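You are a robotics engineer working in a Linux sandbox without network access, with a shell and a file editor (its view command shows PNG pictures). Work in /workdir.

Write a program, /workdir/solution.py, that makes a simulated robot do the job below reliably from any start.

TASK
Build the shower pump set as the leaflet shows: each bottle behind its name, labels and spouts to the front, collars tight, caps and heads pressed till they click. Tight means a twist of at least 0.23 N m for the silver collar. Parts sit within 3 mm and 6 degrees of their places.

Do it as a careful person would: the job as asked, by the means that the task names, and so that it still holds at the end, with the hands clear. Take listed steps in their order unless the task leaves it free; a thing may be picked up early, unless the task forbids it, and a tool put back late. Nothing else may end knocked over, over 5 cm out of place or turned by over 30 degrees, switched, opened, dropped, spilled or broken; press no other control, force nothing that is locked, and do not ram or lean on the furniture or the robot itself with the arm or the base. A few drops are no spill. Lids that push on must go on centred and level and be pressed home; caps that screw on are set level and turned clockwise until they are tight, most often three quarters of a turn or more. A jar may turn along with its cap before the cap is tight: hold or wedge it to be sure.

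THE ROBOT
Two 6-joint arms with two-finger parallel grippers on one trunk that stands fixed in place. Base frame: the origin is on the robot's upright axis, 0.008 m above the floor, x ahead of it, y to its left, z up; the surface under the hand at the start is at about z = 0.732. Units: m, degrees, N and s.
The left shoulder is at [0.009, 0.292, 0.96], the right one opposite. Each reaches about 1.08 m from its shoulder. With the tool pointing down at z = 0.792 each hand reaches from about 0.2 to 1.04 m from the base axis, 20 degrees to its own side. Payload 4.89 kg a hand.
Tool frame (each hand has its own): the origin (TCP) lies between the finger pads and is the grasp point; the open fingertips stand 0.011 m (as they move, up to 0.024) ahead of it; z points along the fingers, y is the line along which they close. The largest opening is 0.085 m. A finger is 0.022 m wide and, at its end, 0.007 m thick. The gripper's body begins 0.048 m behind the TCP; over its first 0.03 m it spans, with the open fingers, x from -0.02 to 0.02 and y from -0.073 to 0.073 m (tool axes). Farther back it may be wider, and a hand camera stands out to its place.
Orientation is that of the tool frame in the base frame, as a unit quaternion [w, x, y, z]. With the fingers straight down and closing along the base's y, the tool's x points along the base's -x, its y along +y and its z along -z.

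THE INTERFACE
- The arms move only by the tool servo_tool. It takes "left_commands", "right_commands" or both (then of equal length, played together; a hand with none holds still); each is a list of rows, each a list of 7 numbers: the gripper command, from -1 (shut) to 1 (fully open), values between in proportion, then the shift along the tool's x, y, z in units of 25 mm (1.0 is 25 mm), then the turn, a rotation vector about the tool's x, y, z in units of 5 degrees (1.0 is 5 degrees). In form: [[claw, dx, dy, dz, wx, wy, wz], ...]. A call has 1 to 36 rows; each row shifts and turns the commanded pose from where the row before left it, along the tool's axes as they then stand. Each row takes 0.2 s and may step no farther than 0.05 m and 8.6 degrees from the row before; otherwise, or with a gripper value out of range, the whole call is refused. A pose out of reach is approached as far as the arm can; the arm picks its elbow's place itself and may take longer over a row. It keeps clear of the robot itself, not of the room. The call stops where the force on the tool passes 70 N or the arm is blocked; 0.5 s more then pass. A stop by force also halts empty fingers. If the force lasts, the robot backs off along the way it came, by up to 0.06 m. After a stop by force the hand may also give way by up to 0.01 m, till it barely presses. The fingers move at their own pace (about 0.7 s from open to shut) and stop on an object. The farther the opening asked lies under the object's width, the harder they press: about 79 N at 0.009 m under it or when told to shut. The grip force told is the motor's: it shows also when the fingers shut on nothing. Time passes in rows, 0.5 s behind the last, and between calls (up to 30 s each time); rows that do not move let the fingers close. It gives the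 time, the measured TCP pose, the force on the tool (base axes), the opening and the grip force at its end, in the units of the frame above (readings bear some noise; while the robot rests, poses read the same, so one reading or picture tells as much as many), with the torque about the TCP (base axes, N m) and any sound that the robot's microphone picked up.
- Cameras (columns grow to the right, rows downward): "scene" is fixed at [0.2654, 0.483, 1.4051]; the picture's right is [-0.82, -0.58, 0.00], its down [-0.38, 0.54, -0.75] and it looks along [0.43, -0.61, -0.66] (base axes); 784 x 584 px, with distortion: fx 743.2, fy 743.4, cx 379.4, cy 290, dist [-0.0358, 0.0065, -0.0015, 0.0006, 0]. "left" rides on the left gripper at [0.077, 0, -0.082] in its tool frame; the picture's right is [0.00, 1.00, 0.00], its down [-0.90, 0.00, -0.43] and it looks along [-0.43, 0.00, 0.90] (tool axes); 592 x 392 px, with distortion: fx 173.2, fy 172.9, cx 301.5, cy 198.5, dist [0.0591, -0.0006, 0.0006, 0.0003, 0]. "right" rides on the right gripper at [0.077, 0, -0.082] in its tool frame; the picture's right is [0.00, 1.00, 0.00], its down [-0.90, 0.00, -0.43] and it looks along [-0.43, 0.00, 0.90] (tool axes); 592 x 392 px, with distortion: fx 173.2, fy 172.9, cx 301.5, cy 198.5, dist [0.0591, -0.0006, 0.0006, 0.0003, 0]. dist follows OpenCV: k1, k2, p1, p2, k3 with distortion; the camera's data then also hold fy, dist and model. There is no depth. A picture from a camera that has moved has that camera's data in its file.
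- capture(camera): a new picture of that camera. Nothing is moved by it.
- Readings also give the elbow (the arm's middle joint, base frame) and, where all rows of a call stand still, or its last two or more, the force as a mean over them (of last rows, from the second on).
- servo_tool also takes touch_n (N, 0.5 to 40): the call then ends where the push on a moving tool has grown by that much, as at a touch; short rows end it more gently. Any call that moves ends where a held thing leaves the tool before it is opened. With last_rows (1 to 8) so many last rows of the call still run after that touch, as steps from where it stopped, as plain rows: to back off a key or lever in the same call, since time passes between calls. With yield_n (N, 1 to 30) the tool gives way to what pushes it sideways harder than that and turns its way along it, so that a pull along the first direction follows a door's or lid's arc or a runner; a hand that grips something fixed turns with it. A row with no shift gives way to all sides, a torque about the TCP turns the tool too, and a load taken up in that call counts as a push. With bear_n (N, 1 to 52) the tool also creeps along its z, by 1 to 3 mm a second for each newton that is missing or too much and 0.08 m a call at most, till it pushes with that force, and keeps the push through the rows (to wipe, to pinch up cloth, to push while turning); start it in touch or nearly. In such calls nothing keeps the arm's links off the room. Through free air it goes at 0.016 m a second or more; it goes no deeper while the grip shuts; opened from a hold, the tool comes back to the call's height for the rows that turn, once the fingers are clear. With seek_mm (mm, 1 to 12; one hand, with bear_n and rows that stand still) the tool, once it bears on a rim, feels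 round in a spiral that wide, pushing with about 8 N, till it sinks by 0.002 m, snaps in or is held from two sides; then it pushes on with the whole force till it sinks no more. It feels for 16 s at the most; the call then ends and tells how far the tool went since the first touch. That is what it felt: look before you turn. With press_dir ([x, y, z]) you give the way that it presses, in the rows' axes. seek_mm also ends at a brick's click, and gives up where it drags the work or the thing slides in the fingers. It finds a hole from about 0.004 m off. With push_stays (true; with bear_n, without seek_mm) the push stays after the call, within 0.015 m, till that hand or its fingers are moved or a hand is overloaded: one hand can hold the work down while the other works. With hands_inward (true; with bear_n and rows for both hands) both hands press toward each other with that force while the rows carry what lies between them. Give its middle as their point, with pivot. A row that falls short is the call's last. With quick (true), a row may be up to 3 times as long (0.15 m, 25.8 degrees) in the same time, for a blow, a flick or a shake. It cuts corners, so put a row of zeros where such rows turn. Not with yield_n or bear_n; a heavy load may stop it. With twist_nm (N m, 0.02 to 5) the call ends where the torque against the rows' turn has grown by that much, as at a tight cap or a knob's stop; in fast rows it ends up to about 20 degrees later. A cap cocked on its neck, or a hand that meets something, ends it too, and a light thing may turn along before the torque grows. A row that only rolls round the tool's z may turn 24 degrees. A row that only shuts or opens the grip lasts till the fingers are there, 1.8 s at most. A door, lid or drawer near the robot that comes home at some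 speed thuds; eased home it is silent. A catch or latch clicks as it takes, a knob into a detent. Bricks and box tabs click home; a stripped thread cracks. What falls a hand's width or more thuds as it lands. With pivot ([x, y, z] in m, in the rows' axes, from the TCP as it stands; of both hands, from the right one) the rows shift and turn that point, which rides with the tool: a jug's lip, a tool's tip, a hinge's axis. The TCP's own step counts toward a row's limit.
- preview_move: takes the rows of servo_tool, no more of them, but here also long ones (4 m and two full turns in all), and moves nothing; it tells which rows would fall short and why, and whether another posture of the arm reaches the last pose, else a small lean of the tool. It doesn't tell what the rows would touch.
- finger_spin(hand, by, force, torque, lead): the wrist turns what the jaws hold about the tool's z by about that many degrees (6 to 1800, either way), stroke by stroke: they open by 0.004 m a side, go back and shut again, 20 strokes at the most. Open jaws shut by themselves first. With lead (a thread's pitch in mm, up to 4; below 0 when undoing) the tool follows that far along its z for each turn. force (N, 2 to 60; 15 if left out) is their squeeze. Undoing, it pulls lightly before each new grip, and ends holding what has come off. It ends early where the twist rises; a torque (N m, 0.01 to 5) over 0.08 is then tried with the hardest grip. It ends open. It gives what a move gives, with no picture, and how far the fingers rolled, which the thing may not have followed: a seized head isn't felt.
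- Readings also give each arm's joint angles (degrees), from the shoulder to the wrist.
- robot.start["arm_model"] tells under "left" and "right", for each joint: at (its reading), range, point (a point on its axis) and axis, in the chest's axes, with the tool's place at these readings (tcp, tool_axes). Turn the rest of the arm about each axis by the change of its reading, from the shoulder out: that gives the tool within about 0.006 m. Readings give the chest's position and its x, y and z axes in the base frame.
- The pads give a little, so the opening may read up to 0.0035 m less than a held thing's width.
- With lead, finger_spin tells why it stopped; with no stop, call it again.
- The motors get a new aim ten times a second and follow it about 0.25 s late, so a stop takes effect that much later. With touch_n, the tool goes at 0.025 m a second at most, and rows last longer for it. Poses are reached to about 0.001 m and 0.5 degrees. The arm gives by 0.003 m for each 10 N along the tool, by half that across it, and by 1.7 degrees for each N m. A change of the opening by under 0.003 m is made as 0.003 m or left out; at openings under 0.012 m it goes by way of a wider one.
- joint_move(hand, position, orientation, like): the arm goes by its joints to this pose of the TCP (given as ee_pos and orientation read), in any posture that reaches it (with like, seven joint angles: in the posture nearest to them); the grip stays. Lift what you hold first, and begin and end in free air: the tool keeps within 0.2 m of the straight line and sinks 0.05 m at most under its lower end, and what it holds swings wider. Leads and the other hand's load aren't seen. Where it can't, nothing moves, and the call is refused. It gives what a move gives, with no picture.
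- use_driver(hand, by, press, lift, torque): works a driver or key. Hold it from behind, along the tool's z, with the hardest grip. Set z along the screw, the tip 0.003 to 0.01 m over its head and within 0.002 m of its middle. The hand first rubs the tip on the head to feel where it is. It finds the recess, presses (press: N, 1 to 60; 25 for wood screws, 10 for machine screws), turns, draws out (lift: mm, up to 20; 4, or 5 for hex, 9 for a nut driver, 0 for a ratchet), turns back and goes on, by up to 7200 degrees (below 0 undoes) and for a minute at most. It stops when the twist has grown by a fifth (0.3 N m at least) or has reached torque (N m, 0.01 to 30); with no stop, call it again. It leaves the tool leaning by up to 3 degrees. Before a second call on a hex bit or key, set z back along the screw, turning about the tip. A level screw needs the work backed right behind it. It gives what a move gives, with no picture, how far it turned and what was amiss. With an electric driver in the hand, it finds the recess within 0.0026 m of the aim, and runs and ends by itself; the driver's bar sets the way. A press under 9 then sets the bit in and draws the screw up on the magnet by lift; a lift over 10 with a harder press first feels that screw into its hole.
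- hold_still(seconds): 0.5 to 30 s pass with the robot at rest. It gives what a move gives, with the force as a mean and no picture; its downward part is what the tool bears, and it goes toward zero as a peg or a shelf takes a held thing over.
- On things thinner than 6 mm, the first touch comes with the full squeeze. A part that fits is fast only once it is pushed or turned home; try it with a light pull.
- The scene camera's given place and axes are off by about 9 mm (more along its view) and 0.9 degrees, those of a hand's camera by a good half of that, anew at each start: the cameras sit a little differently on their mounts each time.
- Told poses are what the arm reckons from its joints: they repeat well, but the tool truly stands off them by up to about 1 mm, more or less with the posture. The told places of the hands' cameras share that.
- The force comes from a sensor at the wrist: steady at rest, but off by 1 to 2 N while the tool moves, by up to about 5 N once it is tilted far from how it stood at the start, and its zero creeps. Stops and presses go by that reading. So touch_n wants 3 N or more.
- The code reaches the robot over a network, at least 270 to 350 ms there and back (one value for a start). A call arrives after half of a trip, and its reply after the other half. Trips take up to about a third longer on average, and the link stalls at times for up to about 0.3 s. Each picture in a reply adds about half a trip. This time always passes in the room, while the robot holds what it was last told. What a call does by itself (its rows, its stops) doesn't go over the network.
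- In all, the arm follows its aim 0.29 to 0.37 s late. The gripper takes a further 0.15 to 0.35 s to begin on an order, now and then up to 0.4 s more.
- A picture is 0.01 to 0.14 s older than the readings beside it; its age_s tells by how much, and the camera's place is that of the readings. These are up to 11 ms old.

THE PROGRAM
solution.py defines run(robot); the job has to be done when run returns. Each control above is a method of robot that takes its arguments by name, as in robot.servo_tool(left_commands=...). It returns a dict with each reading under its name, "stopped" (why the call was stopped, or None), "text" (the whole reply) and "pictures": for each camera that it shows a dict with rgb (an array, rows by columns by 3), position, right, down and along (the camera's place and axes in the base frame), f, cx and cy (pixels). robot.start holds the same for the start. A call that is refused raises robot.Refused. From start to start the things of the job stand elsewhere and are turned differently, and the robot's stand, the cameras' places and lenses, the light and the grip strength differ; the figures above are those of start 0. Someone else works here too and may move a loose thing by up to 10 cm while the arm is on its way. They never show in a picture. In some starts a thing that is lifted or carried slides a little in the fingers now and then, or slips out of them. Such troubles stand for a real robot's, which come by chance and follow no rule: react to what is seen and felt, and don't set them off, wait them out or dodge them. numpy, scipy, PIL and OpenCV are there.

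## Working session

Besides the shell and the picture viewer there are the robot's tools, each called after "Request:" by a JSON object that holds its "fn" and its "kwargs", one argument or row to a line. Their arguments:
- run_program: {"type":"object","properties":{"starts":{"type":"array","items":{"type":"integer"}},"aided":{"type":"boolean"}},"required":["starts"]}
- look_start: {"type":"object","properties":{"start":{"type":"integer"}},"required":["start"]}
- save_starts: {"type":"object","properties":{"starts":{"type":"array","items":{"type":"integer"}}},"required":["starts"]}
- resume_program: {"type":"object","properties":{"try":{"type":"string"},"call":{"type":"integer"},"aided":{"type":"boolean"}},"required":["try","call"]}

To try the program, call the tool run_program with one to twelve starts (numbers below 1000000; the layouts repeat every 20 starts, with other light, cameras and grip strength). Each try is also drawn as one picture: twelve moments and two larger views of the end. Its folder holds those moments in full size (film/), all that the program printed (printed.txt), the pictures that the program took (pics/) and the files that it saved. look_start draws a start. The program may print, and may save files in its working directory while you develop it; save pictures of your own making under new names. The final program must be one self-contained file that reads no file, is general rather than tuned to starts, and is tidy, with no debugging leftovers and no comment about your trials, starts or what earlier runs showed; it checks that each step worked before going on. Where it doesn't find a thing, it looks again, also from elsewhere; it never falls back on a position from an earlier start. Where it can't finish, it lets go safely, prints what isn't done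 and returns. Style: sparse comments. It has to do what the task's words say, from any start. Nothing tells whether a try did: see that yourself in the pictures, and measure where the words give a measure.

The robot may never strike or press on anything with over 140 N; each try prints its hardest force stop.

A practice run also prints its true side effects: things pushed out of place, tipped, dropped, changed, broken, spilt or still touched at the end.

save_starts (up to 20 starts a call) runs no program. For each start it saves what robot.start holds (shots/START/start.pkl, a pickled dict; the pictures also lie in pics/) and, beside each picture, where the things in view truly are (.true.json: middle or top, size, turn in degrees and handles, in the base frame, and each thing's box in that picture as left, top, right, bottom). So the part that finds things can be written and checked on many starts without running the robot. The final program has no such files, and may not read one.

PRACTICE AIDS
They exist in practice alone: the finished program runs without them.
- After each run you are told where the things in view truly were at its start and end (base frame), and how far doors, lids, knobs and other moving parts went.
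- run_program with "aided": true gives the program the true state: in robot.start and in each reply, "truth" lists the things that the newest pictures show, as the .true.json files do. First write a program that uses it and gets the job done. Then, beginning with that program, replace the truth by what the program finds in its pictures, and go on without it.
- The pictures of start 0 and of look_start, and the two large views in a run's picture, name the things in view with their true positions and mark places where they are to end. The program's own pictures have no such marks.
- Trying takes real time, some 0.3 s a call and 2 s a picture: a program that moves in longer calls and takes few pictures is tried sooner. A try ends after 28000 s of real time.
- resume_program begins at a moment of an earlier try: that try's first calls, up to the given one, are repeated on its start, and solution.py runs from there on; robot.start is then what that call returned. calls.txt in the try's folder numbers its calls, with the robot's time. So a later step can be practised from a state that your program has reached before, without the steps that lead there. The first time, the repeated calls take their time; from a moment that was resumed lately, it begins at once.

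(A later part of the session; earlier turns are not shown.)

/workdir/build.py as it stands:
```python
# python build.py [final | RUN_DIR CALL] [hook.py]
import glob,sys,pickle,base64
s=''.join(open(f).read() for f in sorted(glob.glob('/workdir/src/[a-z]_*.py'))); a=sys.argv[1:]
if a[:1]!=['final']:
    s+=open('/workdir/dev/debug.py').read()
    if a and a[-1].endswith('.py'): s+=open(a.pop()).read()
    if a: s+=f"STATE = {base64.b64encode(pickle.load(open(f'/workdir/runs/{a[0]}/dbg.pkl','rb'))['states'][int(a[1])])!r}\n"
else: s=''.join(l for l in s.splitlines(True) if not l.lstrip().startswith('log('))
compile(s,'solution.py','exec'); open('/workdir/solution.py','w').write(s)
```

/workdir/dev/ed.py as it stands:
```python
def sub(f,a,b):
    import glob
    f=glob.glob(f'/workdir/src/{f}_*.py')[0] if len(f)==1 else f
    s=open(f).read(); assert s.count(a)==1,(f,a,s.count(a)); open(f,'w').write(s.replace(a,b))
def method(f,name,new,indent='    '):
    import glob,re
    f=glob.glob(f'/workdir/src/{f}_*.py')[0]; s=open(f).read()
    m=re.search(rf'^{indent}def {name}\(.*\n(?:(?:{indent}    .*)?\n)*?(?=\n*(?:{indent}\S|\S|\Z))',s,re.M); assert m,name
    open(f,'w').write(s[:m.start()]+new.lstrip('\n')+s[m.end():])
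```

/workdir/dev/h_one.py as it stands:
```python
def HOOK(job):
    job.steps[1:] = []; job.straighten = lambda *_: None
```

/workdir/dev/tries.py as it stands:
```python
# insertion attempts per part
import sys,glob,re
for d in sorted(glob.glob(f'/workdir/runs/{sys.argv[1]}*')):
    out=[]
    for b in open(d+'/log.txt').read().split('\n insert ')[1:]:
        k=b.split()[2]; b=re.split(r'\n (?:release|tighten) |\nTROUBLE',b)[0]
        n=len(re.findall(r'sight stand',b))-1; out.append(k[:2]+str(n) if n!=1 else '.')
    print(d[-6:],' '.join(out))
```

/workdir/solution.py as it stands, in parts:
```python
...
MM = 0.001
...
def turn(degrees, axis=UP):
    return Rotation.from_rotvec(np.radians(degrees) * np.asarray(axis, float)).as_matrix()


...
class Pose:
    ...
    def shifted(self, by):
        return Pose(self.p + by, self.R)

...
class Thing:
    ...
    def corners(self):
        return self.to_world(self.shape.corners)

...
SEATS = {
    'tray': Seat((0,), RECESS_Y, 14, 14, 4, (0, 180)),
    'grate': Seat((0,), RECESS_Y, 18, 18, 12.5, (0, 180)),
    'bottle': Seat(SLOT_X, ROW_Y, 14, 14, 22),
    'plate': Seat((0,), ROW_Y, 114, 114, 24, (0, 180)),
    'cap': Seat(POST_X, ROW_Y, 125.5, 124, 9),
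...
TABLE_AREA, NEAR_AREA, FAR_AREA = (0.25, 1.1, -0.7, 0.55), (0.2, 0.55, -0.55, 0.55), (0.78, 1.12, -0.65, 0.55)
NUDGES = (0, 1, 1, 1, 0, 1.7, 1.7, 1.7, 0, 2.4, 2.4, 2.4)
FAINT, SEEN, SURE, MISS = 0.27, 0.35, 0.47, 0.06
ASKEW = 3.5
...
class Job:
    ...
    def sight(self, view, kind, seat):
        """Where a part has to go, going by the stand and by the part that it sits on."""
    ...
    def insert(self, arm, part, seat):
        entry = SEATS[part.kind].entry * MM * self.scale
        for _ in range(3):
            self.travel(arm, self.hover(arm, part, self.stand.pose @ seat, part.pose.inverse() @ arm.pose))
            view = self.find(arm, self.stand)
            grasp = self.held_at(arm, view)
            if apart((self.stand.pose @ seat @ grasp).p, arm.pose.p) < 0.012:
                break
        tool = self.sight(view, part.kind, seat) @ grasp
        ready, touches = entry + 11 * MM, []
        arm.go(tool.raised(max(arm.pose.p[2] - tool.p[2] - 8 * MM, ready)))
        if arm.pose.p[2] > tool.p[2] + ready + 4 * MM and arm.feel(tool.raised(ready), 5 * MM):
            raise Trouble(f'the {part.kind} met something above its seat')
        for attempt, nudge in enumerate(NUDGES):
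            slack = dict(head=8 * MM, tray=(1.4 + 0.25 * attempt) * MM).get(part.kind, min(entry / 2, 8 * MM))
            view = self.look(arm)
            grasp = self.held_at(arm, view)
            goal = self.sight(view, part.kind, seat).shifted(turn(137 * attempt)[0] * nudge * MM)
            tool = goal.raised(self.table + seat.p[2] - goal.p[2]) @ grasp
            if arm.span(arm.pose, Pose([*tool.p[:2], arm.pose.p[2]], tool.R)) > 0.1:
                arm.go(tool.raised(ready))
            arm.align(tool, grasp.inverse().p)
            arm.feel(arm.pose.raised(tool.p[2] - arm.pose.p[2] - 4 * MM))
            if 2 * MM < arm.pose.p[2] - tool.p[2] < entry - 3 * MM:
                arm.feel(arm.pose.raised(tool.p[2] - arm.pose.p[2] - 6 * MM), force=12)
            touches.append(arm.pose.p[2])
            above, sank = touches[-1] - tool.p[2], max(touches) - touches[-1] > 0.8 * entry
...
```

```bash
cd /workdir && cat dev/lg.sh; grep -v "^  fit" runs/045_start168/log.txt | cut -c1-190 | head -70; grep "^  fit" runs/045_start168/log.txt | grep -v sightings | head -40 | cut -c1-120
```

```text
#!/bin/bash
# lg.sh RUN FROM TO : log lines between two call numbers
awk -v a=$2 -v b=$3 '{ if (match($0,/[#@][0-9]+/)) n=substr($0,RSTART+1,RLENGTH-1)+0; if (n>=a && n<=b && NF) print }' /workdir/runs/$1/log.txt | grep -v "${4:-sightings}" | sed 's/stopped in row \([0-9]*\) ([a-z]* hand): the /STOP\1 /; s/force on the tool changed.*/touch/; s/touch_n=5 //; s/^ *//' | cut -c1-150

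== install @0 plate 0
 pick @0 right plate 621.6 -43.4 730.2 y113 t0 [-8.8 0.0 25.6 y-0 t140]
   #1 t1068 r travel n29 g54 -> 625.2 -51.5 899.8 y-66.4 F -3.6 -0.2 -1.3 T -0.31 gap 54.4/0  
   #3 t1071 r go n8 g54 -> 625.0 -51.5 838.2 y-66.8 F -3.7 0.2 -1.2 T -0.31 gap 54.4/0  
   #4 t1075 r feel n17 g54 touch_n=5 -> 624.8 -51.5 755.6 y-66.8 F -4.3 0.3 -0.7 T -0.35 gap 54.4/0  
   #6 t1078 r grip n1 g38 -> 625.0 -51.7 755.8 y-66.4 F -3.8 0.1 -0.1 T -0.33 gap 44.0/42  
 insert @6 right plate 621.4 -43.5 730.2 y114 t0 [0.0 32.6 109.1 y-0 t0]
   #7 t1087 r travel n36 g38 -> 490.4 -122.8 908.6 y28.3 F -0.2 0.4 -1.2 T -0.02 gap 44.0/43  
   #8 t1091 r travel n15 g38 -> 534.4 -122.9 908.8 y82.6 F 2.2 -0.7 -0.9 T -0.24 gap 44.0/43  
   #10 t1093 r go n2 g38 -> 531.4 -126.4 901.3 y82.6 F 2.1 -0.7 -0.9 T -0.23 gap 44.0/42  
   #12 t1095 r align n1 g38 -> 531.6 -126.4 899.6 y82.1 F 2.4 -1.1 -0.9 T -0.25 gap 44.0/43  
   #13 t1096 r align n1 g38 -> 531.5 -126.6 898.7 y82.1 F 2.5 -0.9 -0.7 T -0.27 gap 44.0/43  
   #14 t1098 r feel n15 g38 touch_n=5 -> 532.1 -126.4 888.7 y82.1 F 2.4 -0.3 0.1 T -0.23 gap 44.0/42 stopped in row 7 (right hand): the force on the tool changed by as muc 
   #15 t1100 r go n2 g38 -> 530.6 -127.2 900.1 y82.1 F 1.9 -0.3 -1.2 T -0.22 gap 44.0/42  
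   #17 t1102 r align n1 g38 -> 530.6 -127.4 898.5 y82.1 F 2.1 -0.3 -0.7 T -0.23 gap 44.0/42  
   #18 t1104 r feel n15 g38 touch_n=5 -> 530.1 -127.8 888.5 y82.1 F 1.9 -0.3 0.8 T -0.23 gap 44.0/42 stopped in row 7 (right hand): the force on the tool changed by as muc 
   #19 t1105 r go n2 g38 -> 531.1 -127.5 899.9 y82.1 F 2.0 -1.1 -0.9 T -0.25 gap 44.0/42  
   #21 t1107 r align n1 g38 -> 532.2 -126.7 899.0 y81.5 F 1.9 -1.0 -0.8 T -0.23 gap 44.0/42  
   #22 t1110 r feel n16 g38 touch_n=5 -> 532.1 -126.1 888.5 y81.6 F 2.0 -0.2 1.0 T -0.19 gap 44.0/42 stopped in row 7 (right hand): the force on the tool changed by as muc 
   #23 t1111 r go n2 g38 -> 531.5 -127.4 899.2 y81.6 F 2.4 -0.6 -1.1 T -0.27 gap 44.0/43  
   #25 t1113 r align n1 g38 -> 532.7 -127.7 897.9 y81.6 F 1.8 -0.4 -1.1 T -0.19 gap 44.0/42  
   #26 t1115 r feel n15 g38 touch_n=5 -> 532.9 -127.6 888.8 y81.6 F 1.6 -0.9 0.9 T -0.18 gap 44.0/42 stopped in row 6 (right hand): the force on the tool changed by as muc 
   #27 t1116 r go n2 g38 -> 532.6 -127.8 899.3 y81.5 F 2.0 -0.4 -1.2 T -0.23 gap 44.0/42  
   #29 t1118 r align n1 g38 -> 531.4 -127.5 897.9 y82.2 F 2.6 -0.1 -0.9 T -0.28 gap 44.0/43  
   #30 t1120 r align n1 g38 -> 531.8 -126.7 896.7 y81.5 F 3.1 -1.3 -0.7 T -0.33 gap 44.0/42  
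   #31 t1121 r align n1 g38 -> 533.0 -127.0 896.5 y81.5 F 2.6 -1.0 -0.8 T -0.29 gap 44.0/42  
   #32 t1123 r feel n14 g38 touch_n=5 -> 533.1 -126.8 888.6 y81.6 F 2.0 -0.3 0.9 T -0.21 gap 44.0/42 stopped in row 5 (right hand): the force on the tool changed by as muc 
   #33 t1124 r go n2 g38 -> 531.2 -127.6 899.8 y82.0 F 2.1 -0.9 -1.2 T -0.24 gap 44.0/43  
   #35 t1126 r align n1 g38 -> 532.9 -127.0 898.3 y81.5 F 2.1 -1.0 -1.3 T -0.23 gap 44.0/42  
   #36 t1127 r align n1 g38 -> 533.0 -126.2 897.1 y81.5 F 2.1 -0.9 -0.9 T -0.23 gap 44.0/42  
   #37 t1128 r align n1 g38 -> 533.1 -126.2 895.8 y81.5 F 2.3 -0.6 -1.3 T -0.24 gap 44.0/42  
   #38 t1130 r feel n14 g38 touch_n=5 -> 533.6 -125.8 888.7 y81.5 F 2.4 -0.9 0.3 T -0.25 gap 44.0/42 stopped in row 6 (right hand): the force on the tool changed by as muc 
   #39 t1132 r go n2 g38 -> 533.0 -126.9 899.0 y81.6 F 2.1 -0.6 -0.8 T -0.24 gap 44.0/43  
   #41 t1134 r align n1 g38 -> 532.3 -129.1 897.8 y81.7 F 2.0 -0.5 -0.6 T -0.22 gap 44.0/42  
   #42 t1135 r align n1 g38 -> 531.4 -128.8 897.5 y81.7 F 2.1 -0.6 -0.8 T -0.23 gap 44.0/42  
   #43 t1137 r feel n15 g38 touch_n=5 -> 531.9 -128.5 888.7 y81.6 F 1.8 -1.0 1.3 T -0.21 gap 44.0/43 stopped in row 6 (right hand): the force on the tool changed by as muc 
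   #44 t1138 r go n2 g38 -> 531.4 -128.6 899.1 y81.7 F 2.2 -0.8 -1.2 T -0.24 gap 44.0/43  
   #46 t1140 r align n1 g38 -> 530.9 -126.7 897.6 y81.5 F 1.9 -1.0 -1.0 T -0.22 gap 44.0/43  
   #47 t1141 r align n1 g38 -> 529.9 -126.3 896.7 y82.1 F 1.7 -1.4 -1.0 T -0.2 gap 44.0/42  
   #48 t1143 r align n1 g38 -> 531.3 -125.9 895.3 y82.1 F 1.9 -1.0 -0.6 T -0.2 gap 44.0/42  
   #49 t1145 r feel n14 g38 touch_n=5 -> 531.3 -125.9 888.5 y82.1 F 1.3 -0.6 1.3 T -0.17 gap 44.0/43 stopped in row 5 (right hand): the force on the tool changed by as muc 
   #50 t1146 r go n2 g38 -> 530.5 -125.8 899.2 y81.6 F 2.3 -0.1 -0.7 T -0.26 gap 44.0/43  
   #52 t1148 r align n1 g38 -> 531.5 -126.1 898.0 y82.1 F 2.4 -0.7 -0.7 T -0.26 gap 44.0/42  
   #53 t1150 r feel n15 g38 touch_n=5 -> 531.6 -126.0 888.6 y82.1 F 2.8 -0.6 0.4 T -0.29 gap 44.0/43 stopped in row 6 (right hand): the force on the tool changed by as muc 
   #54 t1151 r go n2 g38 -> 531.2 -127.3 899.2 y82.1 F 2.0 -1.2 -1.7 T -0.24 gap 44.0/42  
   #56 t1153 r align n1 g38 -> 529.0 -127.5 898.3 y82.2 F 2.1 -1.1 -1.0 T -0.24 gap 44.0/42  
   #57 t1154 r align n1 g38 -> 530.1 -128.0 896.9 y82.2 F 2.4 -1.1 -1.1 T -0.28 gap 44.0/43  
   #58 t1156 r align n1 g38 -> 529.2 -127.6 895.7 y82.2 F 2.5 -1.0 -0.6 T -0.28 gap 44.0/42  
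   #59 t1158 r feel n14 g38 touch_n=5 -> 529.1 -127.9 888.7 y82.2 F 2.5 -0.2 1.2 T -0.27 gap 44.0/42 stopped in row 5 (right hand): the force on the tool changed by as muc 
   #60 t1159 r go n2 g38 -> 528.8 -129.1 898.1 y82.2 F 2.3 -0.1 -1.0 T -0.25 gap 44.0/43  
   #62 t1161 r go n2 g38 -> 532.6 -124.1 899.6 y82.1 F 2.3 -1.0 -1.1 T -0.25 gap 44.0/42  
   #63 t1162 r align n1 g38 -> 532.7 -123.2 899.6 y82.7 F 2.2 -0.7 -0.9 T -0.23 gap 44.0/42  
   #64 t1164 r align n1 g38 -> 532.9 -124.3 898.4 y82.7 F 2.0 -1.2 -1.2 T -0.23 gap 44.0/43  
   #65 t1165 r align n1 g38 -> 531.7 -123.7 897.0 y82.7 F 2.0 -1.0 -1.2 T -0.22 gap 44.0/42  
   #66 t1167 r feel n15 g38 touch_n=5 -> 531.6 -123.8 888.5 y82.6 F 2.3 -0.9 0.7 T -0.24 gap 44.0/42 stopped in row 6 (right hand): the force on the tool changed by as muc 
   #67 t1168 r go n2 g38 -> 532.7 -124.4 899.2 y82.2 F 1.9 -0.7 -0.9 T -0.22 gap 44.0/42  
   #69 t1170 r go n2 g38 -> 532.7 -128.5 899.9 y82.1 F 2.3 -0.4 -1.0 T -0.25 gap 44.0/42  
   #70 t1172 r align n1 g38 -> 532.2 -129.5 898.8 y82.1 F 2.3 -0.6 -0.7 T -0.24 gap 44.0/42  
   #71 t1173 r align n1 g38 -> 532.0 -129.6 897.6 y81.7 F 2.5 -0.4 -0.5 T -0.25 gap 44.0/42  
   #72 t1174 r align n1 g38 -> 532.5 -128.7 896.1 y81.7 F 2.2 -0.4 -0.7 T -0.22 gap 44.0/43  
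   #73 t1176 r feel n14 g38 touch_n=5 -> 533.1 -128.1 888.7 y81.7 F 2.5 -0.5 1.4 T -0.28 gap 44.0/42 stopped in row 6 (right hand): the force on the tool changed by as muc 
   #74 t1178 r go n2 g38 -> 532.3 -130.5 899.3 y82.1 F 2.6 -0.5 -1.3 T -0.29 gap 44.0/42  
TROUBLE ('plate', 0) the plate does not go into its seat
 set_down @74 right [621.7 -43.3 730.2 y113 t0]
   #75 t1187 r travel n36 g38 -> 413.1 -130.4 907.7 y-66.5 F -3.5 0.0 -1.9 T -0.31 gap 44.0/42  
   #76 t1192 r travel n21 g38 -> 625.0 -52.2 831.9 y-66.5 F -3.9 0.4 -1.3 T -0.31 gap 44.0/42  
   #78 t1194 r go n2 g38 -> 626.1 -51.3 827.5 y-66.8 F -4.0 0.6 -1.6 T -0.32 gap 44.0/42  
   #79 t1198 r feel n13 g38 touch_n=5 -> 624.6 -53.1 763.6 y-66.9 F -3.9 0.6 -1.7 T -0.3 gap 44.0/42  
   #80 t1200 r feel n6 g38 touch_n=5 -> 625.9 -51.5 756.0 y-66.4 F -3.9 0.0 -0.3 T -0.34 gap 44.0/42 stopped in row 6 (right hand): the force on the tool changed by as muc 
  fit0 @2 track plate 0.95 d -0.2 -0.2 0.0 r -0.0 0.0 0.0
  fit1 @5 track plate 0.93 d 0.2 0.4 -0.0 r -0.0 -0.0 0.0
  fit2 @9 track stand 0.70 d -1.3 1.2 0.0 r -0.0 0.0 -0.6
  fit3 @9 held_at plate 0.90 d -0.2 0.1 -0.5 r 0.0 0.0 0.0
  fit4 @9 held_at plate 0.90 d -0.2 0.1 -0.7 r 0.0 0.0 0.0
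  fit5 @9 held_at plate 0.90 d -0.3 0.1 -0.4 r -0.1 -0.2 -0.0
  fit6 @9 sight stand 0.77 d -1.2 1.3 -1.5 r -0.2 -0.1 -0.2
  fit7 @11 held_at plate 0.89 d 0.0 -0.1 -0.4 r -0.0 -0.0 -0.0
  fit8 @11 held_at plate 0.89 d -0.0 -0.2 -0.6 r -0.0 -0.0 -0.0
  fit9 @11 held_at plate 0.89 d -0.1 -0.1 -0.3 r -0.2 -0.3 0.0
  fit10 @11 sight stand 0.74 d -0.4 0.3 -1.8 r -0.2 -0.1 -0.1
  fit11 @16 held_at plate 0.90 d 0.1 0.1 -0.0 r 0.0 0.0 -0.0
  fit12 @16 held_at plate 0.90 d 0.1 0.1 -0.1 r 0.0 0.0 -0.0
  fit13 @16 held_at plate 0.90 d 0.0 0.1 0.2 r -0.1 -0.2 0.0
  fit14 @16 sight stand 0.74 d -0.2 0.2 -1.8 r -0.3 -0.1 -0.2
  fit15 @20 held_at plate 0.90 d 0.0 0.3 0.8 r -0.0 0.0 0.0
  fit16 @20 held_at plate 0.90 d 0.1 0.3 1.1 r -0.0 0.0 0.0
  fit17 @20 held_at plate 0.90 d 0.2 0.3 1.0 r -0.0 0.1 -0.0
  fit18 @20 sight stand 0.75 d -0.6 0.2 -1.5 r -0.2 -0.1 -0.3
  fit19 @24 held_at plate 0.90 d 0.0 -0.4 -0.1 r 0.0 -0.0 -0.0
  fit20 @24 held_at plate 0.90 d 0.0 -0.4 -0.2 r 0.0 -0.0 -0.0
  fit21 @24 held_at plate 0.90 d -0.0 -0.3 -0.0 r -0.1 -0.1 -0.0
  fit22 @24 sight stand 0.74 d 0.0 0.3 -1.5 r -0.2 -0.1 0.0
  fit23 @28 held_at plate 0.89 d 0.0 -0.1 -0.3 r -0.0 -0.0 0.0
  fit24 @28 held_at plate 0.89 d -0.0 -0.1 -0.5 r -0.0 -0.0 0.0
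  fit25 @28 held_at plate 0.89 d 0.0 -0.1 -0.5 r -0.1 0.1 -0.0
  fit26 @28 sight stand 0.73 d -0.1 0.3 -1.4 r -0.2 -0.1 0.0
  fit27 @34 held_at plate 0.89 d -0.2 0.3 0.1 r 0.0 0.0 -0.0
  fit28 @34 held_at plate 0.89 d -0.2 0.3 0.1 r 0.0 0.0 -0.0
  fit29 @34 held_at plate 0.89 d -0.2 0.3 0.1 r -0.1 0.0 -0.0
  fit30 @34 sight stand 0.73 d -0.7 0.8 -1.3 r -0.2 -0.1 -0.2
  fit31 @40 held_at plate 0.89 d 0.0 -0.3 0.4 r -0.0 0.0 0.0
  fit32 @40 held_at plate 0.89 d 0.1 -0.3 0.6 r -0.0 0.0 0.0
  fit33 @40 held_at plate 0.89 d 0.1 -0.3 0.4 r -0.1 0.1 -0.0
  fit34 @40 sight stand 0.76 d -0.0 0.3 -1.5 r -0.2 -0.1 0.2
  fit35 @45 held_at plate 0.91 d 0.0 0.2 -0.1 r -0.0 -0.0 -0.0
  fit36 @45 held_at plate 0.91 d 0.0 0.2 -0.1 r -0.0 -0.0 -0.0
  fit37 @45 held_at plate 0.91 d 0.0 0.2 -0.2 r -0.0 0.1 -0.0
  fit38 @45 sight stand 0.74 d -0.2 0.7 -1.7 r -0.2 -0.1 0.1
  fit39 @51 held_at plate 0.91 d -0.1 0.0 -0.0 r -0.0 -0.0 -0.0
```

```bash
cd /workdir && dev/lg.sh 045_start168 80 111 "sightings\|held_at" | head -70; sed -n 1,152p src/c_arm.py
```

```text
#80 t1200 r feel n6 g38 -> 625.9 -51.5 756.0 y-66.4 F -3.9 0.0 -0.3 T -0.34 gap 44.0/42 STOP6 touch
release @80 right
#81 t1202 r grip n1 g52 -> 625.0 -52.4 756.0 y-66.4 F -3.7 0.5 -0.1 T -0.29 gap 52.0/0  
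#82 t1204 r go n5 g52 -> 625.3 -52.5 833.5 y-66.4 F -3.4 0.5 -1.6 T -0.3 gap 52.0/0  
== install @82 plate 0
pick @82 right plate 621.7 -43.3 730.2 y113 t0 [-8.8 0.0 25.6 y-0 t140]
#83 t1207 r travel n11 g54 -> 625.1 -51.1 900.7 y-66.4 F -4.1 0.3 -1.1 T -0.35 gap 55.2/0  
fit58 @84 track plate 0.96 d 0.2 -1.1 0.0 r -0.0 -0.0 0.4
#85 t1211 r go n12 g54 -> 624.9 -51.9 833.1 y-66.4 F -4.0 0.4 -0.6 T -0.32 gap 55.2/0  
#86 t1215 r feel n16 g54 -> 623.8 -52.1 755.8 y-66.3 F -4.2 0.2 -0.2 T -0.34 gap 55.2/0  
fit59 @87 track plate 0.93 d -0.0 0.6 0.0 r 0.0 0.0 0.0
#88 t1218 r grip n1 g38 -> 624.0 -52.2 756.2 y-65.9 F -4.5 0.4 -0.5 T -0.34 gap 44.0/42  
insert @88 right plate 620.4 -44.1 730.3 y114 t0 [0.0 32.6 109.1 y180 t0]
#89 t1222 r travel n16 g38 -> 527.2 -143.8 906.3 y-98.3 F -2.8 -0.4 -2.8 T -0.22 gap 44.0/43  
fit60 @90 track stand 0.81 d -1.6 -0.1 0.0 r 0.0 0.0 0.6
fit64 @90 sight stand 0.80 d 0.5 0.4 0.0 r 0.0 0.0 0.0
#91 t1224 r go n2 g38 -> 530.2 -142.8 899.5 y-97.7 F -3.3 -0.8 -2.8 T -0.28 gap 44.0/42  
fit68 @92 sight stand 0.80 d -0.0 -0.4 -0.2 r 0.1 0.0 -0.1
#93 t1226 r align n1 g38 -> 529.8 -143.8 898.5 y-97.7 F -2.9 -0.7 -2.7 T -0.22 gap 44.0/43  
#94 t1228 r feel n15 g38 -> 530.3 -143.0 887.0 y-97.6 F -2.7 0.4 -1.4 T -0.19 gap 44.0/42 STOP7 touch
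#95 t1230 r go n2 g38 -> 528.7 -144.1 899.6 y-97.6 F -2.8 -0.8 -2.7 T -0.24 gap 44.0/42  
fit72 @96 sight stand 0.80 d -0.1 0.2 -0.5 r 0.1 0.0 0.1
#97 t1232 r align n1 g38 -> 529.8 -144.3 898.5 y-97.6 F -3.0 -0.7 -3.0 T -0.24 gap 44.0/42  
#98 t1233 r align n1 g38 -> 528.8 -143.8 897.2 y-97.0 F -3.3 -0.4 -2.6 T -0.27 gap 44.0/42  
#99 t1234 r align n1 g38 -> 529.0 -143.7 896.2 y-97.5 F -2.9 -0.3 -2.6 T -0.23 gap 44.0/42  
#100 t1236 r feel n14 g38 -> 529.4 -143.7 888.0 y-97.5 F -3.3 -0.8 -1.5 T -0.28 gap 44.0/43 STOP6 touch
#101 t1238 r go n2 g38 -> 529.3 -143.6 902.0 y-97.6 F -2.8 -1.0 -3.0 T -0.25 gap 44.0/42  
fit76 @102 sight stand 0.81 d 0.1 0.1 0.2 r 0.0 0.0 -0.1
#103 t1240 r align n1 g38 -> 529.5 -142.6 900.6 y-97.6 F -2.8 -1.0 -3.2 T -0.25 gap 44.0/42  
#104 t1241 r align n1 g38 -> 530.6 -143.0 899.7 y-97.6 F -3.2 -1.1 -2.4 T -0.28 gap 44.0/42  
#105 t1242 r align n1 g38 -> 530.7 -142.8 898.5 y-97.3 F -3.3 -0.7 -2.5 T -0.29 gap 44.0/42  
#106 t1245 r feel n15 g38 -> 530.8 -142.0 884.1 y-97.2 F -1.7 0.0 -3.1 T -0.28 gap 44.0/42 STOP9 touch
#107 t1248 r feel n10 g38 touch_n=12 -> 531.5 -142.7 865.1 y-96.9 F -1.7 -0.8 7.5 T -0.34 gap 44.0/42  
release @107 right
#108 t1250 r grip n1 g52 -> 531.5 -142.6 865.2 y-96.9 F -3.2 -0.6 -2.1 T -0.27 gap 52.0/0  
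#109 t1251 r go n3 g52 -> 529.6 -142.2 901.4 y-97.4 F -2.6 -1.0 -2.7 T -0.24 gap 52.0/0  
inspect @109 right plate 532.7 -133.4 838.0 y83 t0 [0.0 32.6 109.1 y180 t0]
fit77 @110 sight stand 0.77 d -0.8 0.8 0.3 r -0.3 -0.4 0.2
fit78 @110 <genexpr> plate 0.89 d 0.5 -0.4 -0.2 r 0.0 -0.0 -0.1
OFF plate 0.4 -0.1 0.0 0.2
#111 t1258 r park n26 g52 -> 382.4 -619.8 1079.7 y0.1 F -0.1 -0.3 -1.0 T 0.0 gap 52.0/0  
cpu 5


# Moving

DOWN = np.diag([-1.0, 1.0, -1.0])
BALL = lathe((55, 0), (45, -32), (22, -52))[::2] * MM
REST = np.array([0.38, 0.62, 1.08])
EYE = np.array([0.077, 0, -0.082])
WIDE = 0.085
SINK = 8 * MM  # the most in one row, so that a force stop comes in time
GIVE = 0.3 * MM  # for each newton


class Trouble(Exception):
    """A step failed in a way that another attempt may put right."""


class Mishap(Trouble):
    """Something slipped or was moved."""


def upright(position, yaw):
    return Pose(position, turn(yaw) @ DOWN)


def tool_yaw(tool):
    return heading(tool.R[:, 1]) - 90


class Arm:
    def __init__(self, robot, name, readings):
        self.robot, self.name, self.side, self.readings = robot, name, SIDES[name], readings
        self.base = np.add(readings['chest position'], readings['arm_model'][name]['point'][0])
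        self.opening, self.mount, self.load = WIDE, np.zeros(6), []

    def read(self, key):
        return np.array(self.readings[f'{self.name}_{key}'])

    @property
    def pose(self):
        return Pose(self.read('ee_pos'), Rotation.from_quat(np.roll(self.read('orientation'), -1)).as_matrix())

    def look(self):
        picture = self.robot.capture(camera=self.name)['pictures'][self.name]
        return View(picture, self.mount, self.pose, self.read('finger_gap'))

    def wrist(self, tool):
        """The wrist's first joint as seen from the arm's base, the link that follows it, and the way the arm points."""
        centre = tool.p - 0.242 * tool.R[:, 2] - self.base
        azimuth = np.arctan2(centre[1], centre[0]) + self.side * np.arcsin(min(0.1333 / np.hypot(*centre[:2]), 1))
        outward = np.array([np.cos(azimuth), np.sin(azimuth), 0])
        link = 0.0997 * unit(tool.R[:, 2] @ outward * UP - tool.R[2, 2] * outward)
        return centre - link, link, outward

    def bulk(self, tool):
        """Points on the wrist's housings."""
        joint, link, outward = self.wrist(tool)
        centres = np.r_[[joint + link], np.linspace(joint, joint @ outward * outward + joint[2] * UP, 3)]
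        return (self.base + centres[:, None] + BALL).reshape(-1, 3)

    def posture(self, tool):
        """How much higher the tool could go (below 0 if out of reach), the arm's heading and the wrist's roll."""
        joint, link, outward = self.wrist(tool)
        highest = np.sqrt(max(0.8 ** 2 - (joint @ outward) ** 2, 0))
        headroom = highest - joint[2] if max(-joint[2], 0) < highest and joint @ outward > 0.15 else -1.0
        return headroom, heading(outward), heading(-link @ tool.R)

    def strain(self, tool, rise):
        """The cost of working at a pose that is left by rising that far."""
        (headroom, _, roll), (joint, _, outward) = self.posture(tool), self.wrist(tool)
        to_other_arm = min(apart(self.base + joint, p) for p in (self.base * (1, -1, 1), REST * (1, -self.side, 1)))
        to_trunk = norm((self.base + joint)[:2])
        if headroom < rise or abs(roll) > 160 or tool.tilt < 120 or to_other_arm < 0.305 or to_trunk < 0.22:
            return np.inf
        return 30 * max(rise + 0.12 - headroom, 0) + 100 * max(0.26 - joint @ outward, 0)

    def line(self, start, end, fractions):
        """Poses between two others, turning the way that doesn't wind the wrist past its stop."""
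        ends = []
        for tool in (start, end):
            _, azimuth, roll = self.posture(tool)
            lean = unit(np.cross(tool.R[:, 2], UP)) * np.arccos(np.clip(-tool.R[2, 2], -1, 1))
            yaw = tool_yaw(Pose(R=Rotation.from_rotvec(-lean).as_matrix() @ tool.R))
            ends.append(np.r_[tool.p, lean, azimuth + roll + wrap(yaw - azimuth - roll)])
        between = ends[0] + np.outer(fractions, ends[1] - ends[0])
        return [Pose(v[:3], Rotation.from_rotvec(v[3:6]).as_matrix() @ turn(v[6]) @ DOWN) for v in between]

    def span(self, start, end):
        """The least number of rows from one pose to another."""
        first = start.inverse() @ self.line(start, end, [0.1])[0]
        return 10 * max(norm(first.p) / 0.045, Rotation.from_matrix(first.R).magnitude() / np.radians(7.5))

    def leg(self, start, end, pace=1.0):
        """Poses a row apart that ease away from the start and in to the end."""
        rows = np.arange(np.ceil(self.span(start, end) / pace + 1)) + 0.5
        speed = np.minimum(np.minimum(rows, rows[::-1]), 1.5)
        return self.line(start, end, speed.cumsum() / speed.sum())

    def row(self, shift=(0, 0, 0), degrees=(0, 0, 0)):
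        claw = np.clip(2 * self.opening / WIDE - 1, -1, 1)
        return np.r_[claw, np.divide(shift, 0.025), np.divide(degrees, 5)].tolist()

    def rows(self, path):
        poses = [self.pose]
        for pose in path:
            count = int(max(self.span(poses[-1], pose) / 1.08, (poses[-1].p[2] - pose.p[2]) / SINK)) + 1
            poses += self.line(poses[-1], pose, np.arange(1, count + 1) / count)
        steps = [a.inverse() @ b for a, b in zip(poses, poses[1:])]
        return [self.row(step.p, Rotation.from_matrix(step.R).as_rotvec(degrees=True)) for step in steps]

    def servo(self, rows, **limits):
        """Plays the rows; returns whether one of the limits ended them."""
        for first in range(0, len(rows), 36):
            before = aim = self.pose
            for row in np.array(rows[first:first + 36]):
                aim = aim.nudged(np.r_[0.025 * row[1:4], np.radians(5 * row[4:])])
            reply = self.robot.servo_tool(**{f'{self.name}_commands': rows[first:first + 36]}, **limits)
            self.readings.update(reply)
            self.readings['sounds'].append(reply.get('heard'))
            stopped = reply['stopped'] or ''
            if self.load:
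                place(self.load, self.pose @ before.inverse() @ self.load[0].pose)
            if 'left the tool' in stopped and self.load:
                self.load[0].lost, self.load = True, []
                raise Mishap('the part slipped out')
            short = 'out of reach' in reply['text'] and self.span(self.pose, aim) > 0.15
            if short or 'passed its limit' in stopped or 'left the tool' in stopped or stopped and not limits:
                raise Trouble(stopped or 'a pose was out of reach')
            if stopped:
                return True
        return False

    def go(self, pose, pace=0.6):
        self.servo(self.rows(self.leg(self.pose, pose, pace)))

    def feel(self, pose, step=2.5 * MM, force=5):
        """Moves slowly to a pose; returns whether a touch ended the move."""
        count = int(norm(pose.p - self.pose.p) / step) + 1
        return self.servo(self.rows(self.line(self.pose, pose, np.arange(1, count + 1) / count)), touch_n=force)

    def grip(self, opening):
        self.opening = max(opening, 0)
        self.servo([self.row()])

    def align(self, goal, point):
        """Brings a point of the tool over its place at the goal, in shrinking steps because of the joints' play."""
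        for gain in (0.8, 0.5, 0.35):
            here = self.pose.to_world(point)
            error, twist = (goal.to_world(point) - here)[:2], wrap(tool_yaw(goal) - tool_yaw(self.pose))
            if norm(error) < 0.4 * MM and abs(twist) < 0.3:
                break
            self.servo(self.rows([Pose(here + [*(gain * error), -MM], turn(gain * twist)) @ self.pose.shifted(-here)]))
```

```bash
cd /workdir && cat src/d_plan.py
```

```text
# Planning

Grip = collections.namedtuple('Grip', 'width z squeeze yaws y play x', defaults=(range(0, 360, 15), 0, 10, 0))
GRIPS = {
    'stand': Grip(7.2, 25, 10, (0, 180), 5.5),
    'tray': Grip(41.6, 8, 3, (0, 180)),
    'grate': Grip(13.6, 9, 5),
    'bottle': Grip(23.8, 106, 5),
    'plate': Grip(46, 2, 6, (0, 180)),
    'cap': Grip(18.6, 4.5, 9),
    'pump': Grip(14, 9, 4),
    'collar': Grip(31.6, 5, 6),
    'head': Grip(21.6, 4, 9, (70, 80, 90, 100, 110, 250, 260, 270, 280, 290)),
}
# Grips by a wall or through holes, to fetch a part that lies against something.
INNER_GRIPS = {
    'tray': [Grip(2.5, 7, 3, (0, 180), y) for y in (-19.6, 19.6)],
    'plate': [Grip(9.7, 2, 6, (0, 180), y, 16) for y in (-18.1, 18.1)]
             + [Grip(35.4, 2, 6, (90, 270), 0, 18, x) for x in (-31, 31)],
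}
# The first grip on a fallen part serves to right it, the others to fetch it out of a tight place.
ACROSS, ALONG = (0,), (90,)
FALLEN_GRIPS = {
    'grate': [Grip(8, 3.6, 5, ACROSS, 6, 19)],
    'bottle': [Grip(47.4, 70, 5, ACROSS, 0, 12), Grip(47.4, 25, 5, ACROSS), Grip(23.8, 114, 7, ACROSS)],
    'cap': [Grip(18.6, 12.5, 6, ACROSS, 0, 14), Grip(18.6, 2, 6, ACROSS), Grip(18.6, 15, 6, ACROSS),
            Grip(20.5, 10.2, 6, ALONG)],
    'pump': [Grip(14, 20, 7, ACROSS, 0, 16), Grip(12, -22, 7, ACROSS, 0, 15), Grip(5.4, -55, 4, ACROSS),
             Grip(5.4, -98, 4, ACROSS)],
    'collar': [Grip(31.6, 10.5, 6, ACROSS, 0, 14), Grip(31.6, 0, 6, ACROSS), Grip(31.6, 15, 6, ACROSS),
               Grip(15.6, 7.8, 6, ALONG)],
    'head': [Grip(56.6, 16, 5, ACROSS, -17.5, 12), Grip(20.8, 10, 6, ALONG), Grip(6.5, 16.3, 5, ALONG, -32),
             Grip(56.6, 16, 6, ACROSS, -17.5), Grip(6.5, 16.3, 7, ALONG, -44)],
}
# Cost, skew, shift and depth: the first is the proper one, the others are for want of room.
PINCHES = ((0, 0, 0, 9), (8, 0, 0, 2.5), (8, 0, 6, 9), (8, 0, -6, 9), (10, 18, 0, 9), (10, -18, 0, 9))
LEANS = (-30, -15, 0, 15, 35, 55)
HEADWAY = 20 * MM
ELBOW_ROOM = dict(head=0.085, cap=0.06, collar=0.06)


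def grips(thing):
    return FALLEN_GRIPS[thing.kind] if thing.fallen else [GRIPS[thing.kind], *INNER_GRIPS.get(thing.kind, ())]


def grip_on(thing):
    return grips(thing)[thing.grip]


def width(thing):
    return grip_on(thing).width * MM * thing.scale


def gape(thing):
    return width(thing) + grip_on(thing).play * MM


def squared(thing):
    """Whether the jaws turn it in line with themselves as they shut."""
    return len(grip_on(thing).yaws) == 2


def fallen_grasps(thing):
    """Grasps that lean towards the side that a quarter turn will bring to the top, or any way if it is only moved."""
    grip, (_, spout, top) = grip_on(thing), thing.pose.R.T
    pinch, floor = thing.to_world(np.array([0, grip.y, grip.z]) * MM), thing.corners[:, 2].min()
    behind = Pose(-fingertip(width(thing)) * UP)
    if thing.kind == 'grate':
        return [(0, Pose(thing.pose.to_local(pinch) + x * X, turn(90, X) @ turn(yaw)) @ behind)
                for x in (-0.025, 0.025) for yaw in (0, 180)]
    if abs(top[2]) < 0.7:
        ways = [heading(top)]
    elif thing.kind == 'head':
        ways = [heading(spout) - 90, heading(spout) + 90]
    else:
        ways = range(0, 360, 45) if grip.yaws == ACROSS else ()
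    found, ways, pinches = [], np.add(ways, grip.yaws), PINCHES if thing.grip else PINCHES[:1]
    for way, lean, yaw, (cost, skew, shift, depth) in itertools.product(ways, LEANS, (0, 180), pinches):
        tips = pinch + turn(way + skew) @ X * (shift - lean / 9) * MM
        tips[2] = max(floor + 2 * MM, pinch[2] - depth * MM) + 11 * MM * np.sin(np.radians(abs(lean)))
        tool = Pose(tips, turn(way + skew) @ turn(lean, Y) @ turn(yaw) @ DOWN) @ behind
        if abs(shift - lean / 9) < 7:
            found.append((cost + abs(lean) / 30, thing.pose.inverse() @ tool))
    return found


def rolled(thing, grasp):
    """How a fallen thing is turned once the hand has swung over to lean the other way; None if it can't."""
    back = -(thing.pose @ grasp).R[:, 2]
    if thing.kind == 'grate' or back[2] < 0.85:
        angle = 66 if thing.kind == 'grate' else thing.pose.tilt if thing.pose.tilt < 135 else 90
        return turn(angle, unit(np.cross(back, UP))) @ thing.pose.R
    return None


def grasps(thing):
    """Tool poses in the thing's frame, each with the cost of its lean."""
    grip = grip_on(thing)
    lowest = np.array([grip.x, grip.y, grip.z]) * thing.scale
    for yaw, lean in itertools.product(grip.yaws, range(-40, 41, 10)):
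        corner = 8 * np.cos(np.radians(lean)) + 11 * np.sin(np.radians(abs(lean)))
        pad = Pose((lowest + corner * UP) * MM, turn(yaw) @ DOWN @ turn(lean, Y))
        yield abs(lean / 10) ** 1.4, pad @ Pose((8 * MM - fingertip(width(thing))) * UP)


def suits_fitting(part, grasp):
    """A collar has to be held along its axis, and a long part mustn't hide the stand from the camera."""
    if part.kind == 'collar':
        return grasp.tilt > 179
    return not squared(part) or grasp.to_world(EYE)[2] > 0.07


def hand_points(gap):
    """Points on the fingers and on the rest of the hand."""
    clouds = []
    for k, box in enumerate(hand_boxes(gap).reshape(-1, 3, 2)):
        spacing = (4 if k < 2 else 8 if k < 11 else 16) * MM
        grid = np.array(list(itertools.product(*(np.linspace(a, b, int((b - a) / spacing) + 2) for a, b in box))))
        grid = grid[np.isclose(grid[:, :, None], box).any((1, 2))]
        clouds.append(np.r_[grid, grid * [1, -1, 1]])
    return np.vstack(clouds[:2]), np.vstack(clouds[2:])


def cloud(things):
    return np.vstack([np.zeros((0, 3))] + [thing.to_world(thing.shape.points) for thing in things])


class Clutter:
    """A height map of things on the table, widened by each of several margins."""
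    STEP, ORIGIN, SIZE = 2 * MM, np.array([0.1, -0.9]), (650, 900)
    MARGINS, COSTS = (1, 2, 3, 5, 9), np.array([np.inf, 12, 4, 2, 0.7])

    def __init__(self, things, table):
        heights = np.full(self.SIZE, table, np.float32)
        for thing in things:
            for piece in thing.shape.pieces:
                hull = ConvexHull(thing.to_world(piece))
                (i0, j0), (i1, j1) = self.cells(hull.min_bound), self.cells(hull.max_bound)
                xy = self.ORIGIN + np.dstack(np.mgrid[i0:i1 + 1, j0:j1 + 1]) * self.STEP
                rim, roof = ConvexHull(hull.points[:, :2]).equations, hull.equations[hull.equations[:, 2] > 0.2]
                inside = (xy @ rim[:, :2].T + rim[:, 2]).max(2) < 0
                top = (-(xy @ roof[:, :2].T + roof[:, 3]) / roof[:, 2]).min(2)
                heights[i0:i1 + 1, j0:j1 + 1] = np.maximum(heights[i0:i1 + 1, j0:j1 + 1], top * inside)
        discs = [cv2.getStructuringElement(cv2.MORPH_ELLIPSE, (2 * margin + 1,) * 2) for margin in self.MARGINS]
        self.maps = np.array([cv2.dilate(heights, disc) for disc in discs])

    def cells(self, points):
        return np.clip(np.round((points[..., :2] - self.ORIGIN) / self.STEP), 0, np.subtract(self.SIZE, 1)).astype(int)

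    def depths(self, points):
        """For each margin, how far the points have to rise to be clear."""
        i, j = self.cells(points).T
        return (self.maps[:, i, j] - points[:, 2]).max(1)

    def rise(self, points):
        return max(self.depths(points)[-1] + HEADWAY, 0)

    def crowding(self, points):
        return self.COSTS[self.depths(points) > 0].sum()


def cheapest(options, extra):
    """Of (cost, option) pairs, the option whose cost plus its extra cost is least, or None if none can be done."""
    best, choice = np.inf, None
    for cost, option in sorted(options, key=lambda pair: pair[0]):
        if cost >= best:
            break
        cost += extra(option)
        if cost < best:
            best, choice = cost, option
    return choice


def route(arm, end, clutter, cruise, pace):
    """A path that rises, crosses over the clutter no lower than `cruise` where reach allows, and sinks to the end."""
    start = arm.pose
    points = np.vstack([*hand_points(max(arm.opening, arm.read('finger_gap'))), start.to_local(cloud(arm.load))])

    @functools.cache
    def crossing(via):
        path = [start] + (arm.leg(start, via, pace) + arm.leg(via, end, pace) if via else arm.leg(start, end, pace))
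        floor, ceiling = [], []
        for pose in path:
            away = min(apart(pose.p, other.p) + 0.05 * norm(pose.R - other.R) for other in (start, end))
            depths = clutter.depths(np.r_[pose.to_world(points), arm.bulk(pose)])
            floor.append(pose.p[2] + HEADWAY + depths[min(int(away / 0.012) + 1, 4)])
            ceiling.append(pose.p[2] + arm.posture(pose)[0] + HEADWAY / 2)
        pinch = max(*np.subtract(floor, ceiling), 0) / 2
        floor = ndimage.maximum_filter1d([start.p[2], *np.maximum(floor, cruise), end.p[2]], 3)[1:-1]
        arch = np.minimum(np.maximum.accumulate(floor), np.maximum.accumulate(floor[::-1])[::-1])
        path = [Pose([*pose.p[:2], min(z, top + pinch)], pose.R) for pose, z, top in zip(path, arch, ceiling)]
        climb = arch.max() - max(cruise, start.p[2], end.p[2])
        return 200 * climb / pace ** 3 + 5000 * pinch if pinch < 0.75 * HEADWAY else np.inf, path

    shifts = [0 * UP] + [turn(yaw)[:, 0] * 0.12 for yaw in range(0, 360, 45)]
    vias = [Pose(p + shift, R) for p in np.linspace(start.p, end.p, 3) for shift in shifts for R in (start.R, end.R)]
    options = [(arm.span(start, end), False)] + [(arm.span(start, via) + arm.span(via, end) + 5, via) for via in vias]
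    via = cheapest(options, lambda via: crossing(via)[0])
    if via is None:
        raise Trouble('there is no clear way')
    path = crossing(via)[1]
    return arm.leg(start, path[0], 0.7 * pace) + path + path[-1:] + arm.leg(path[-1], end, 0.7 * pace)


def propped(thing, table):
    return thing.corners[:, 2].min() > table + 2.5 * MM or thing.pose.tilt > 3 and not thing.fallen


def free_spots(thing, others, edge, arms):
    """Poses on the table for a thing, each with a cost for being far from the arms and close to other things."""
    near = [other.to_world(other.shape.points[::2]) for other in others]
    points, firsts = np.vstack(near), np.cumsum([0] + [len(n) for n in near[:-1]])
    wanted = np.array([0.12 if other.fallen else ELBOW_ROOM.get(other.kind, 0.05) for other in others])
    outline = thing.shape.corners * thing.scale
    if thing.fallen:
        outline = circle(np.ptp(outline, axis=0).max() / 2, 0)
    is_stand = thing.kind == 'stand'
    wanted += 0.04 * (not is_stand)
    tall = thing.shape.pieces[1] * thing.scale if is_stand else outline
    work = np.array([(x, ROW_Y, 0) for x in SLOT_X]) * MM * thing.scale * is_stand

    def gaps(pose, box):
        local = pose.to_local(points)[:, :2]
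        return np.minimum.reduceat(norm(local - np.clip(local, box.min(0)[:2], box.max(0)[:2]), axis=1), firsts)

    def awkwardness(pose):
        far = sum(np.maximum(norm((pose.to_world(work) - arm.base)[:, :2], axis=1) - 0.82, 0).sum() for arm in arms)
        return 150 * far + 20 * (np.maximum(1 - gaps(pose, tall) / wanted, 0) ** 2).sum()

    spots = [(awkwardness(thing.pose), thing.pose)] if is_stand and not propped(thing, edge.p[2]) else []
    long = np.ptp(outline[:, 0]) > 0.1 and not thing.fallen
    step, side, yaws = (0.015, 0.25, range(-90, 91, 15)) if long else (0.06, 0.45, [0])
    for x, y, yaw in itertools.product(np.arange(0.44, 0.78, step), np.arange(-side, side, step), yaws):
        pose = Pose([x, y, edge.p[2]], turn(thing.pose.yaw + yaw))
        inset, room = edge.to_local(pose.to_world(outline))[:, 1].min(), gaps(pose, outline)
        if inset > 0.02 and room.min() > 0.015:
            effort = 2 + 10 * norm(pose.p - thing.pose.p) + abs(yaw) / 15 + 30 * max(0.15 - inset, 0)
            spots.append((effort + awkwardness(pose) + 200 * np.maximum(0.04 - room, 0).sum(), pose))
    return sorted(spots, key=lambda spot: spot[0])[:40]
```

```bash
cd /workdir && python dev/tries.py 041; python dev/tries.py 042
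```

```text
art148 . . . . . . . . . . . . . . . . .
art149 . . . . . . . . . . . . . . . . .
art150 . . . . . . ca-1 . . . . pu-1 . . . . . . .
art151 . . . . . . . . . . . . . . . . .
art152 . . bo8 . . . . . . . . . . . . he-1 . .
art153 tr5 . . . . . . . . . . . . . . . .
art154 . . . bo12 bo2 . . . . . . . . . . . . .
art155 . . bo5 . . . . . . . . . . . . . .
art156 . . . . . . . ca-1 . . . . . . . . . .
art157 . . . . . . . . . . . . . . . . .
art158 . . . . . . . ca4 . . . . . . . . .
art159 . . . . . . . . . . . . . . . . .
art160 . . . . . pl0 . . . . . . pu-1 . . . . . . .
art161 . . . bo2 . . . . . pu-1 . . . . . . . he-1
art162 . . . bo-1 . . . . . pu-1 . . . . . . . . .
art163 . . bo-1 bo-1 . . . . ca-1 . . . pu-1 . . . co-1 . . . . .
art164 . . . . . pl-1
art165 . . . . . . ca-1 . . . . . . . . he-1 . . .
art166 . . . . . . ca-1 . . pu-1 . . . . . . . he-1 . .
art167 tr5 . . bo-1 . . pl-1 . . . . . . . co-1 . . . . he-1 he-1 .
art168 tr-1 . gr-1 . bo4 . . pl-1 .
art169 tr-1 tr8 . . . . . . . . . . . . . . he-1 . .
art170 tr4 . . . . pl-1 . . . . pu0 . . . . co-1 . . . .
art171 . . . . bo-1 . . . . . . . co-1 . . . . .
```

```bash
cd /workdir && cat > /tmp/ed3.py <<'EOF'
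import sys; sys.path.insert(0,'dev')
from ed import *
sub('e',"""NUDGES = (0, 1, 1, 1, 0, 1.7, 1.7, 1.7, 0, 2.4, 2.4, 2.4)
""","""# For each attempt at a seat, by how many mm the aim is shifted and its corners are swung round.
NUDGES = [(0, 0)] + [(1, 0)] * 3 + [(0, 1.3), (0, -1.3)] + [(1.7, 0)] * 3 + [(0, 0)] + [(2.4, 0)] * 3
""")
sub('e',"""        for attempt, nudge in enumerate(NUDGES):
""","""        for attempt, (shift, swing) in enumerate(NUDGES):
""")
sub('e',"""            goal = self.sight(view, part.kind, seat).shifted(turn(137 * attempt)[0] * nudge * MM)
""","""            nudge = Pose(turn(137 * attempt)[0] * shift * MM, turn(np.degrees(swing * MM / radius)))
            goal = self.sight(view, part.kind, seat) @ nudge
""")
sub('e',"""        entry = SEATS[part.kind].entry * MM * self.scale
""","""        entry, radius = SEATS[part.kind].entry * MM * self.scale, norm(part.shape.corners[:, :2], axis=1).max()
""")
EOF
python /tmp/ed3.py && python build.py && python - <<'EOF'
import os; os.chdir('/tmp')
import sys; sys.path.insert(0,'/workdir')
import solution as S, numpy as np
for k in S.SEATS:
    t=S.Thing(k,S.Pose(),1); r=S.norm(t.shape.corners[:,:2],axis=1).max(); print(k, round(r*1e3,1), round(np.degrees(1.3e-3/r),2))
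EOF
for r in 041_start152 041_start154 041_start155; do grep "^== install" runs/$r/log.txt | head -7 | awk '{print $3,$4,$5}' | tr '\n' ';'; echo; done
```

```text
tray 96.4 0.77
grate 92.1 0.81
bottle 30.8 2.42
plate 127.1 0.59
cap 9.4 7.94
pump 11.6 6.42
collar 15.9 4.67
head 46.0 1.62
@18 tray 0;@38 grate 0;@54 bottle 0;@129 bottle 1;@148 bottle 2;@167 plate 0;@173 plate 0;
@18 tray 0;@39 grate 0;@57 bottle 0;@107 bottle 1;@197 bottle 1;@224 bottle 2;@243 plate 0;
@18 tray 0;@36 grate 0;@51 bottle 0;@116 bottle 1;@133 bottle 2;@152 plate 0;@168 cap 0;
```

```bash
cd /workdir && python build.py 041_start154 107 dev/h_one.py
```

```text
(no output)
```

Request:
{"fn": "resume_program", "kwargs": {
  "try": "041_start154",
  "call": 107
}}

```text
start 154: the program ran to its end; ended at 365 s after 23 calls; force stops 0; side effects: none; picture: runs/046_start154/film.png
truly, at the start (base frame, m): pump stand middle [0.872, -0.098, 0.81], turned 63.0 degrees; black drip tray middle [0.603, -0.185, 0.755], turned 86.0 degrees; drip grate middle [0.6, -0.387, 0.758], turned 77.0 degrees; shampoo refill bottle middle [0.968, 0.242, 0.805], turned 109.0 degrees; white pump middle [0.844, -0.326, 0.831], turned -78.0 degrees; conditioner refill bottle middle [0.844, 0.088, 0.805], turned -85.0 degrees; white pump middle [0.852, -0.367, 0.831], turned -78.0 degrees; body wash refill bottle middle [0.842, 0.201, 0.805], turned -137.0 degrees; white pump middle [0.861, -0.409, 0.831], turned -78.0 degrees; bamboo top plate middle [0.658, 0.035, 0.752], turned -77.0 degrees; silver collar middle [0.781, 0.084, 0.755], turned -83.0 degrees; black pump head middle [0.686, -0.123, 0.756], turned -118.0 degrees; silver collar middle [0.714, 0.186, 0.755],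 turned -102.0 degrees; black pump head middle [0.682, -0.243, 0.756], turned -69.0 degrees; silver collar middle [0.773, 0.232, 0.755], turned -119.0 degrees; black pump head middle [0.712, -0.331, 0.756], turned -61.0 degrees
truly, at the end (base frame, m): pump stand middle [0.531, -0.25, 0.81], turned 63.0 degrees; black drip tray middle [0.561, -0.267, 0.768], turned -117.0 degrees; drip grate middle [0.561, -0.266, 0.775], turned -117.0 degrees; shampoo refill bottle middle [0.476, -0.288, 0.818], turned 63.0 degrees; white pump middle [0.844, -0.326, 0.831], turned -78.0 degrees; conditioner refill bottle middle [0.502, -0.236, 0.818], turned 64.0 degrees; white pump middle [0.852, -0.367, 0.831], turned -78.0 degrees; body wash refill bottle middle [0.842, 0.201, 0.805], turned -137.0 degrees; white pump middle [0.861, -0.409, 0.831], turned -78.0 degrees; bamboo top plate middle [0.658, 0.035, 0.752], turned -77.0 degrees; silver collar middle [0.781, 0.084, 0.755], turned -83.0 degrees; black pump head middle [0.686, -0.123, 0.756], turned -118.0 degrees; silver collar middle [0.714, 0.186, 0.755], turned -102.0 degrees; black pump head middle [0.682, -0.243, 0.756], turned -69.0 degrees; silver collar middle [0.773, 0.232, 0.755], turned -119.0 degrees; black pump head middle [0.712, -0.331, 0.756], turned -61.0 degrees
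```

```bash
cd /workdir && python build.py 041_start152 54 dev/h_one.py
```

```text
(no output)
```

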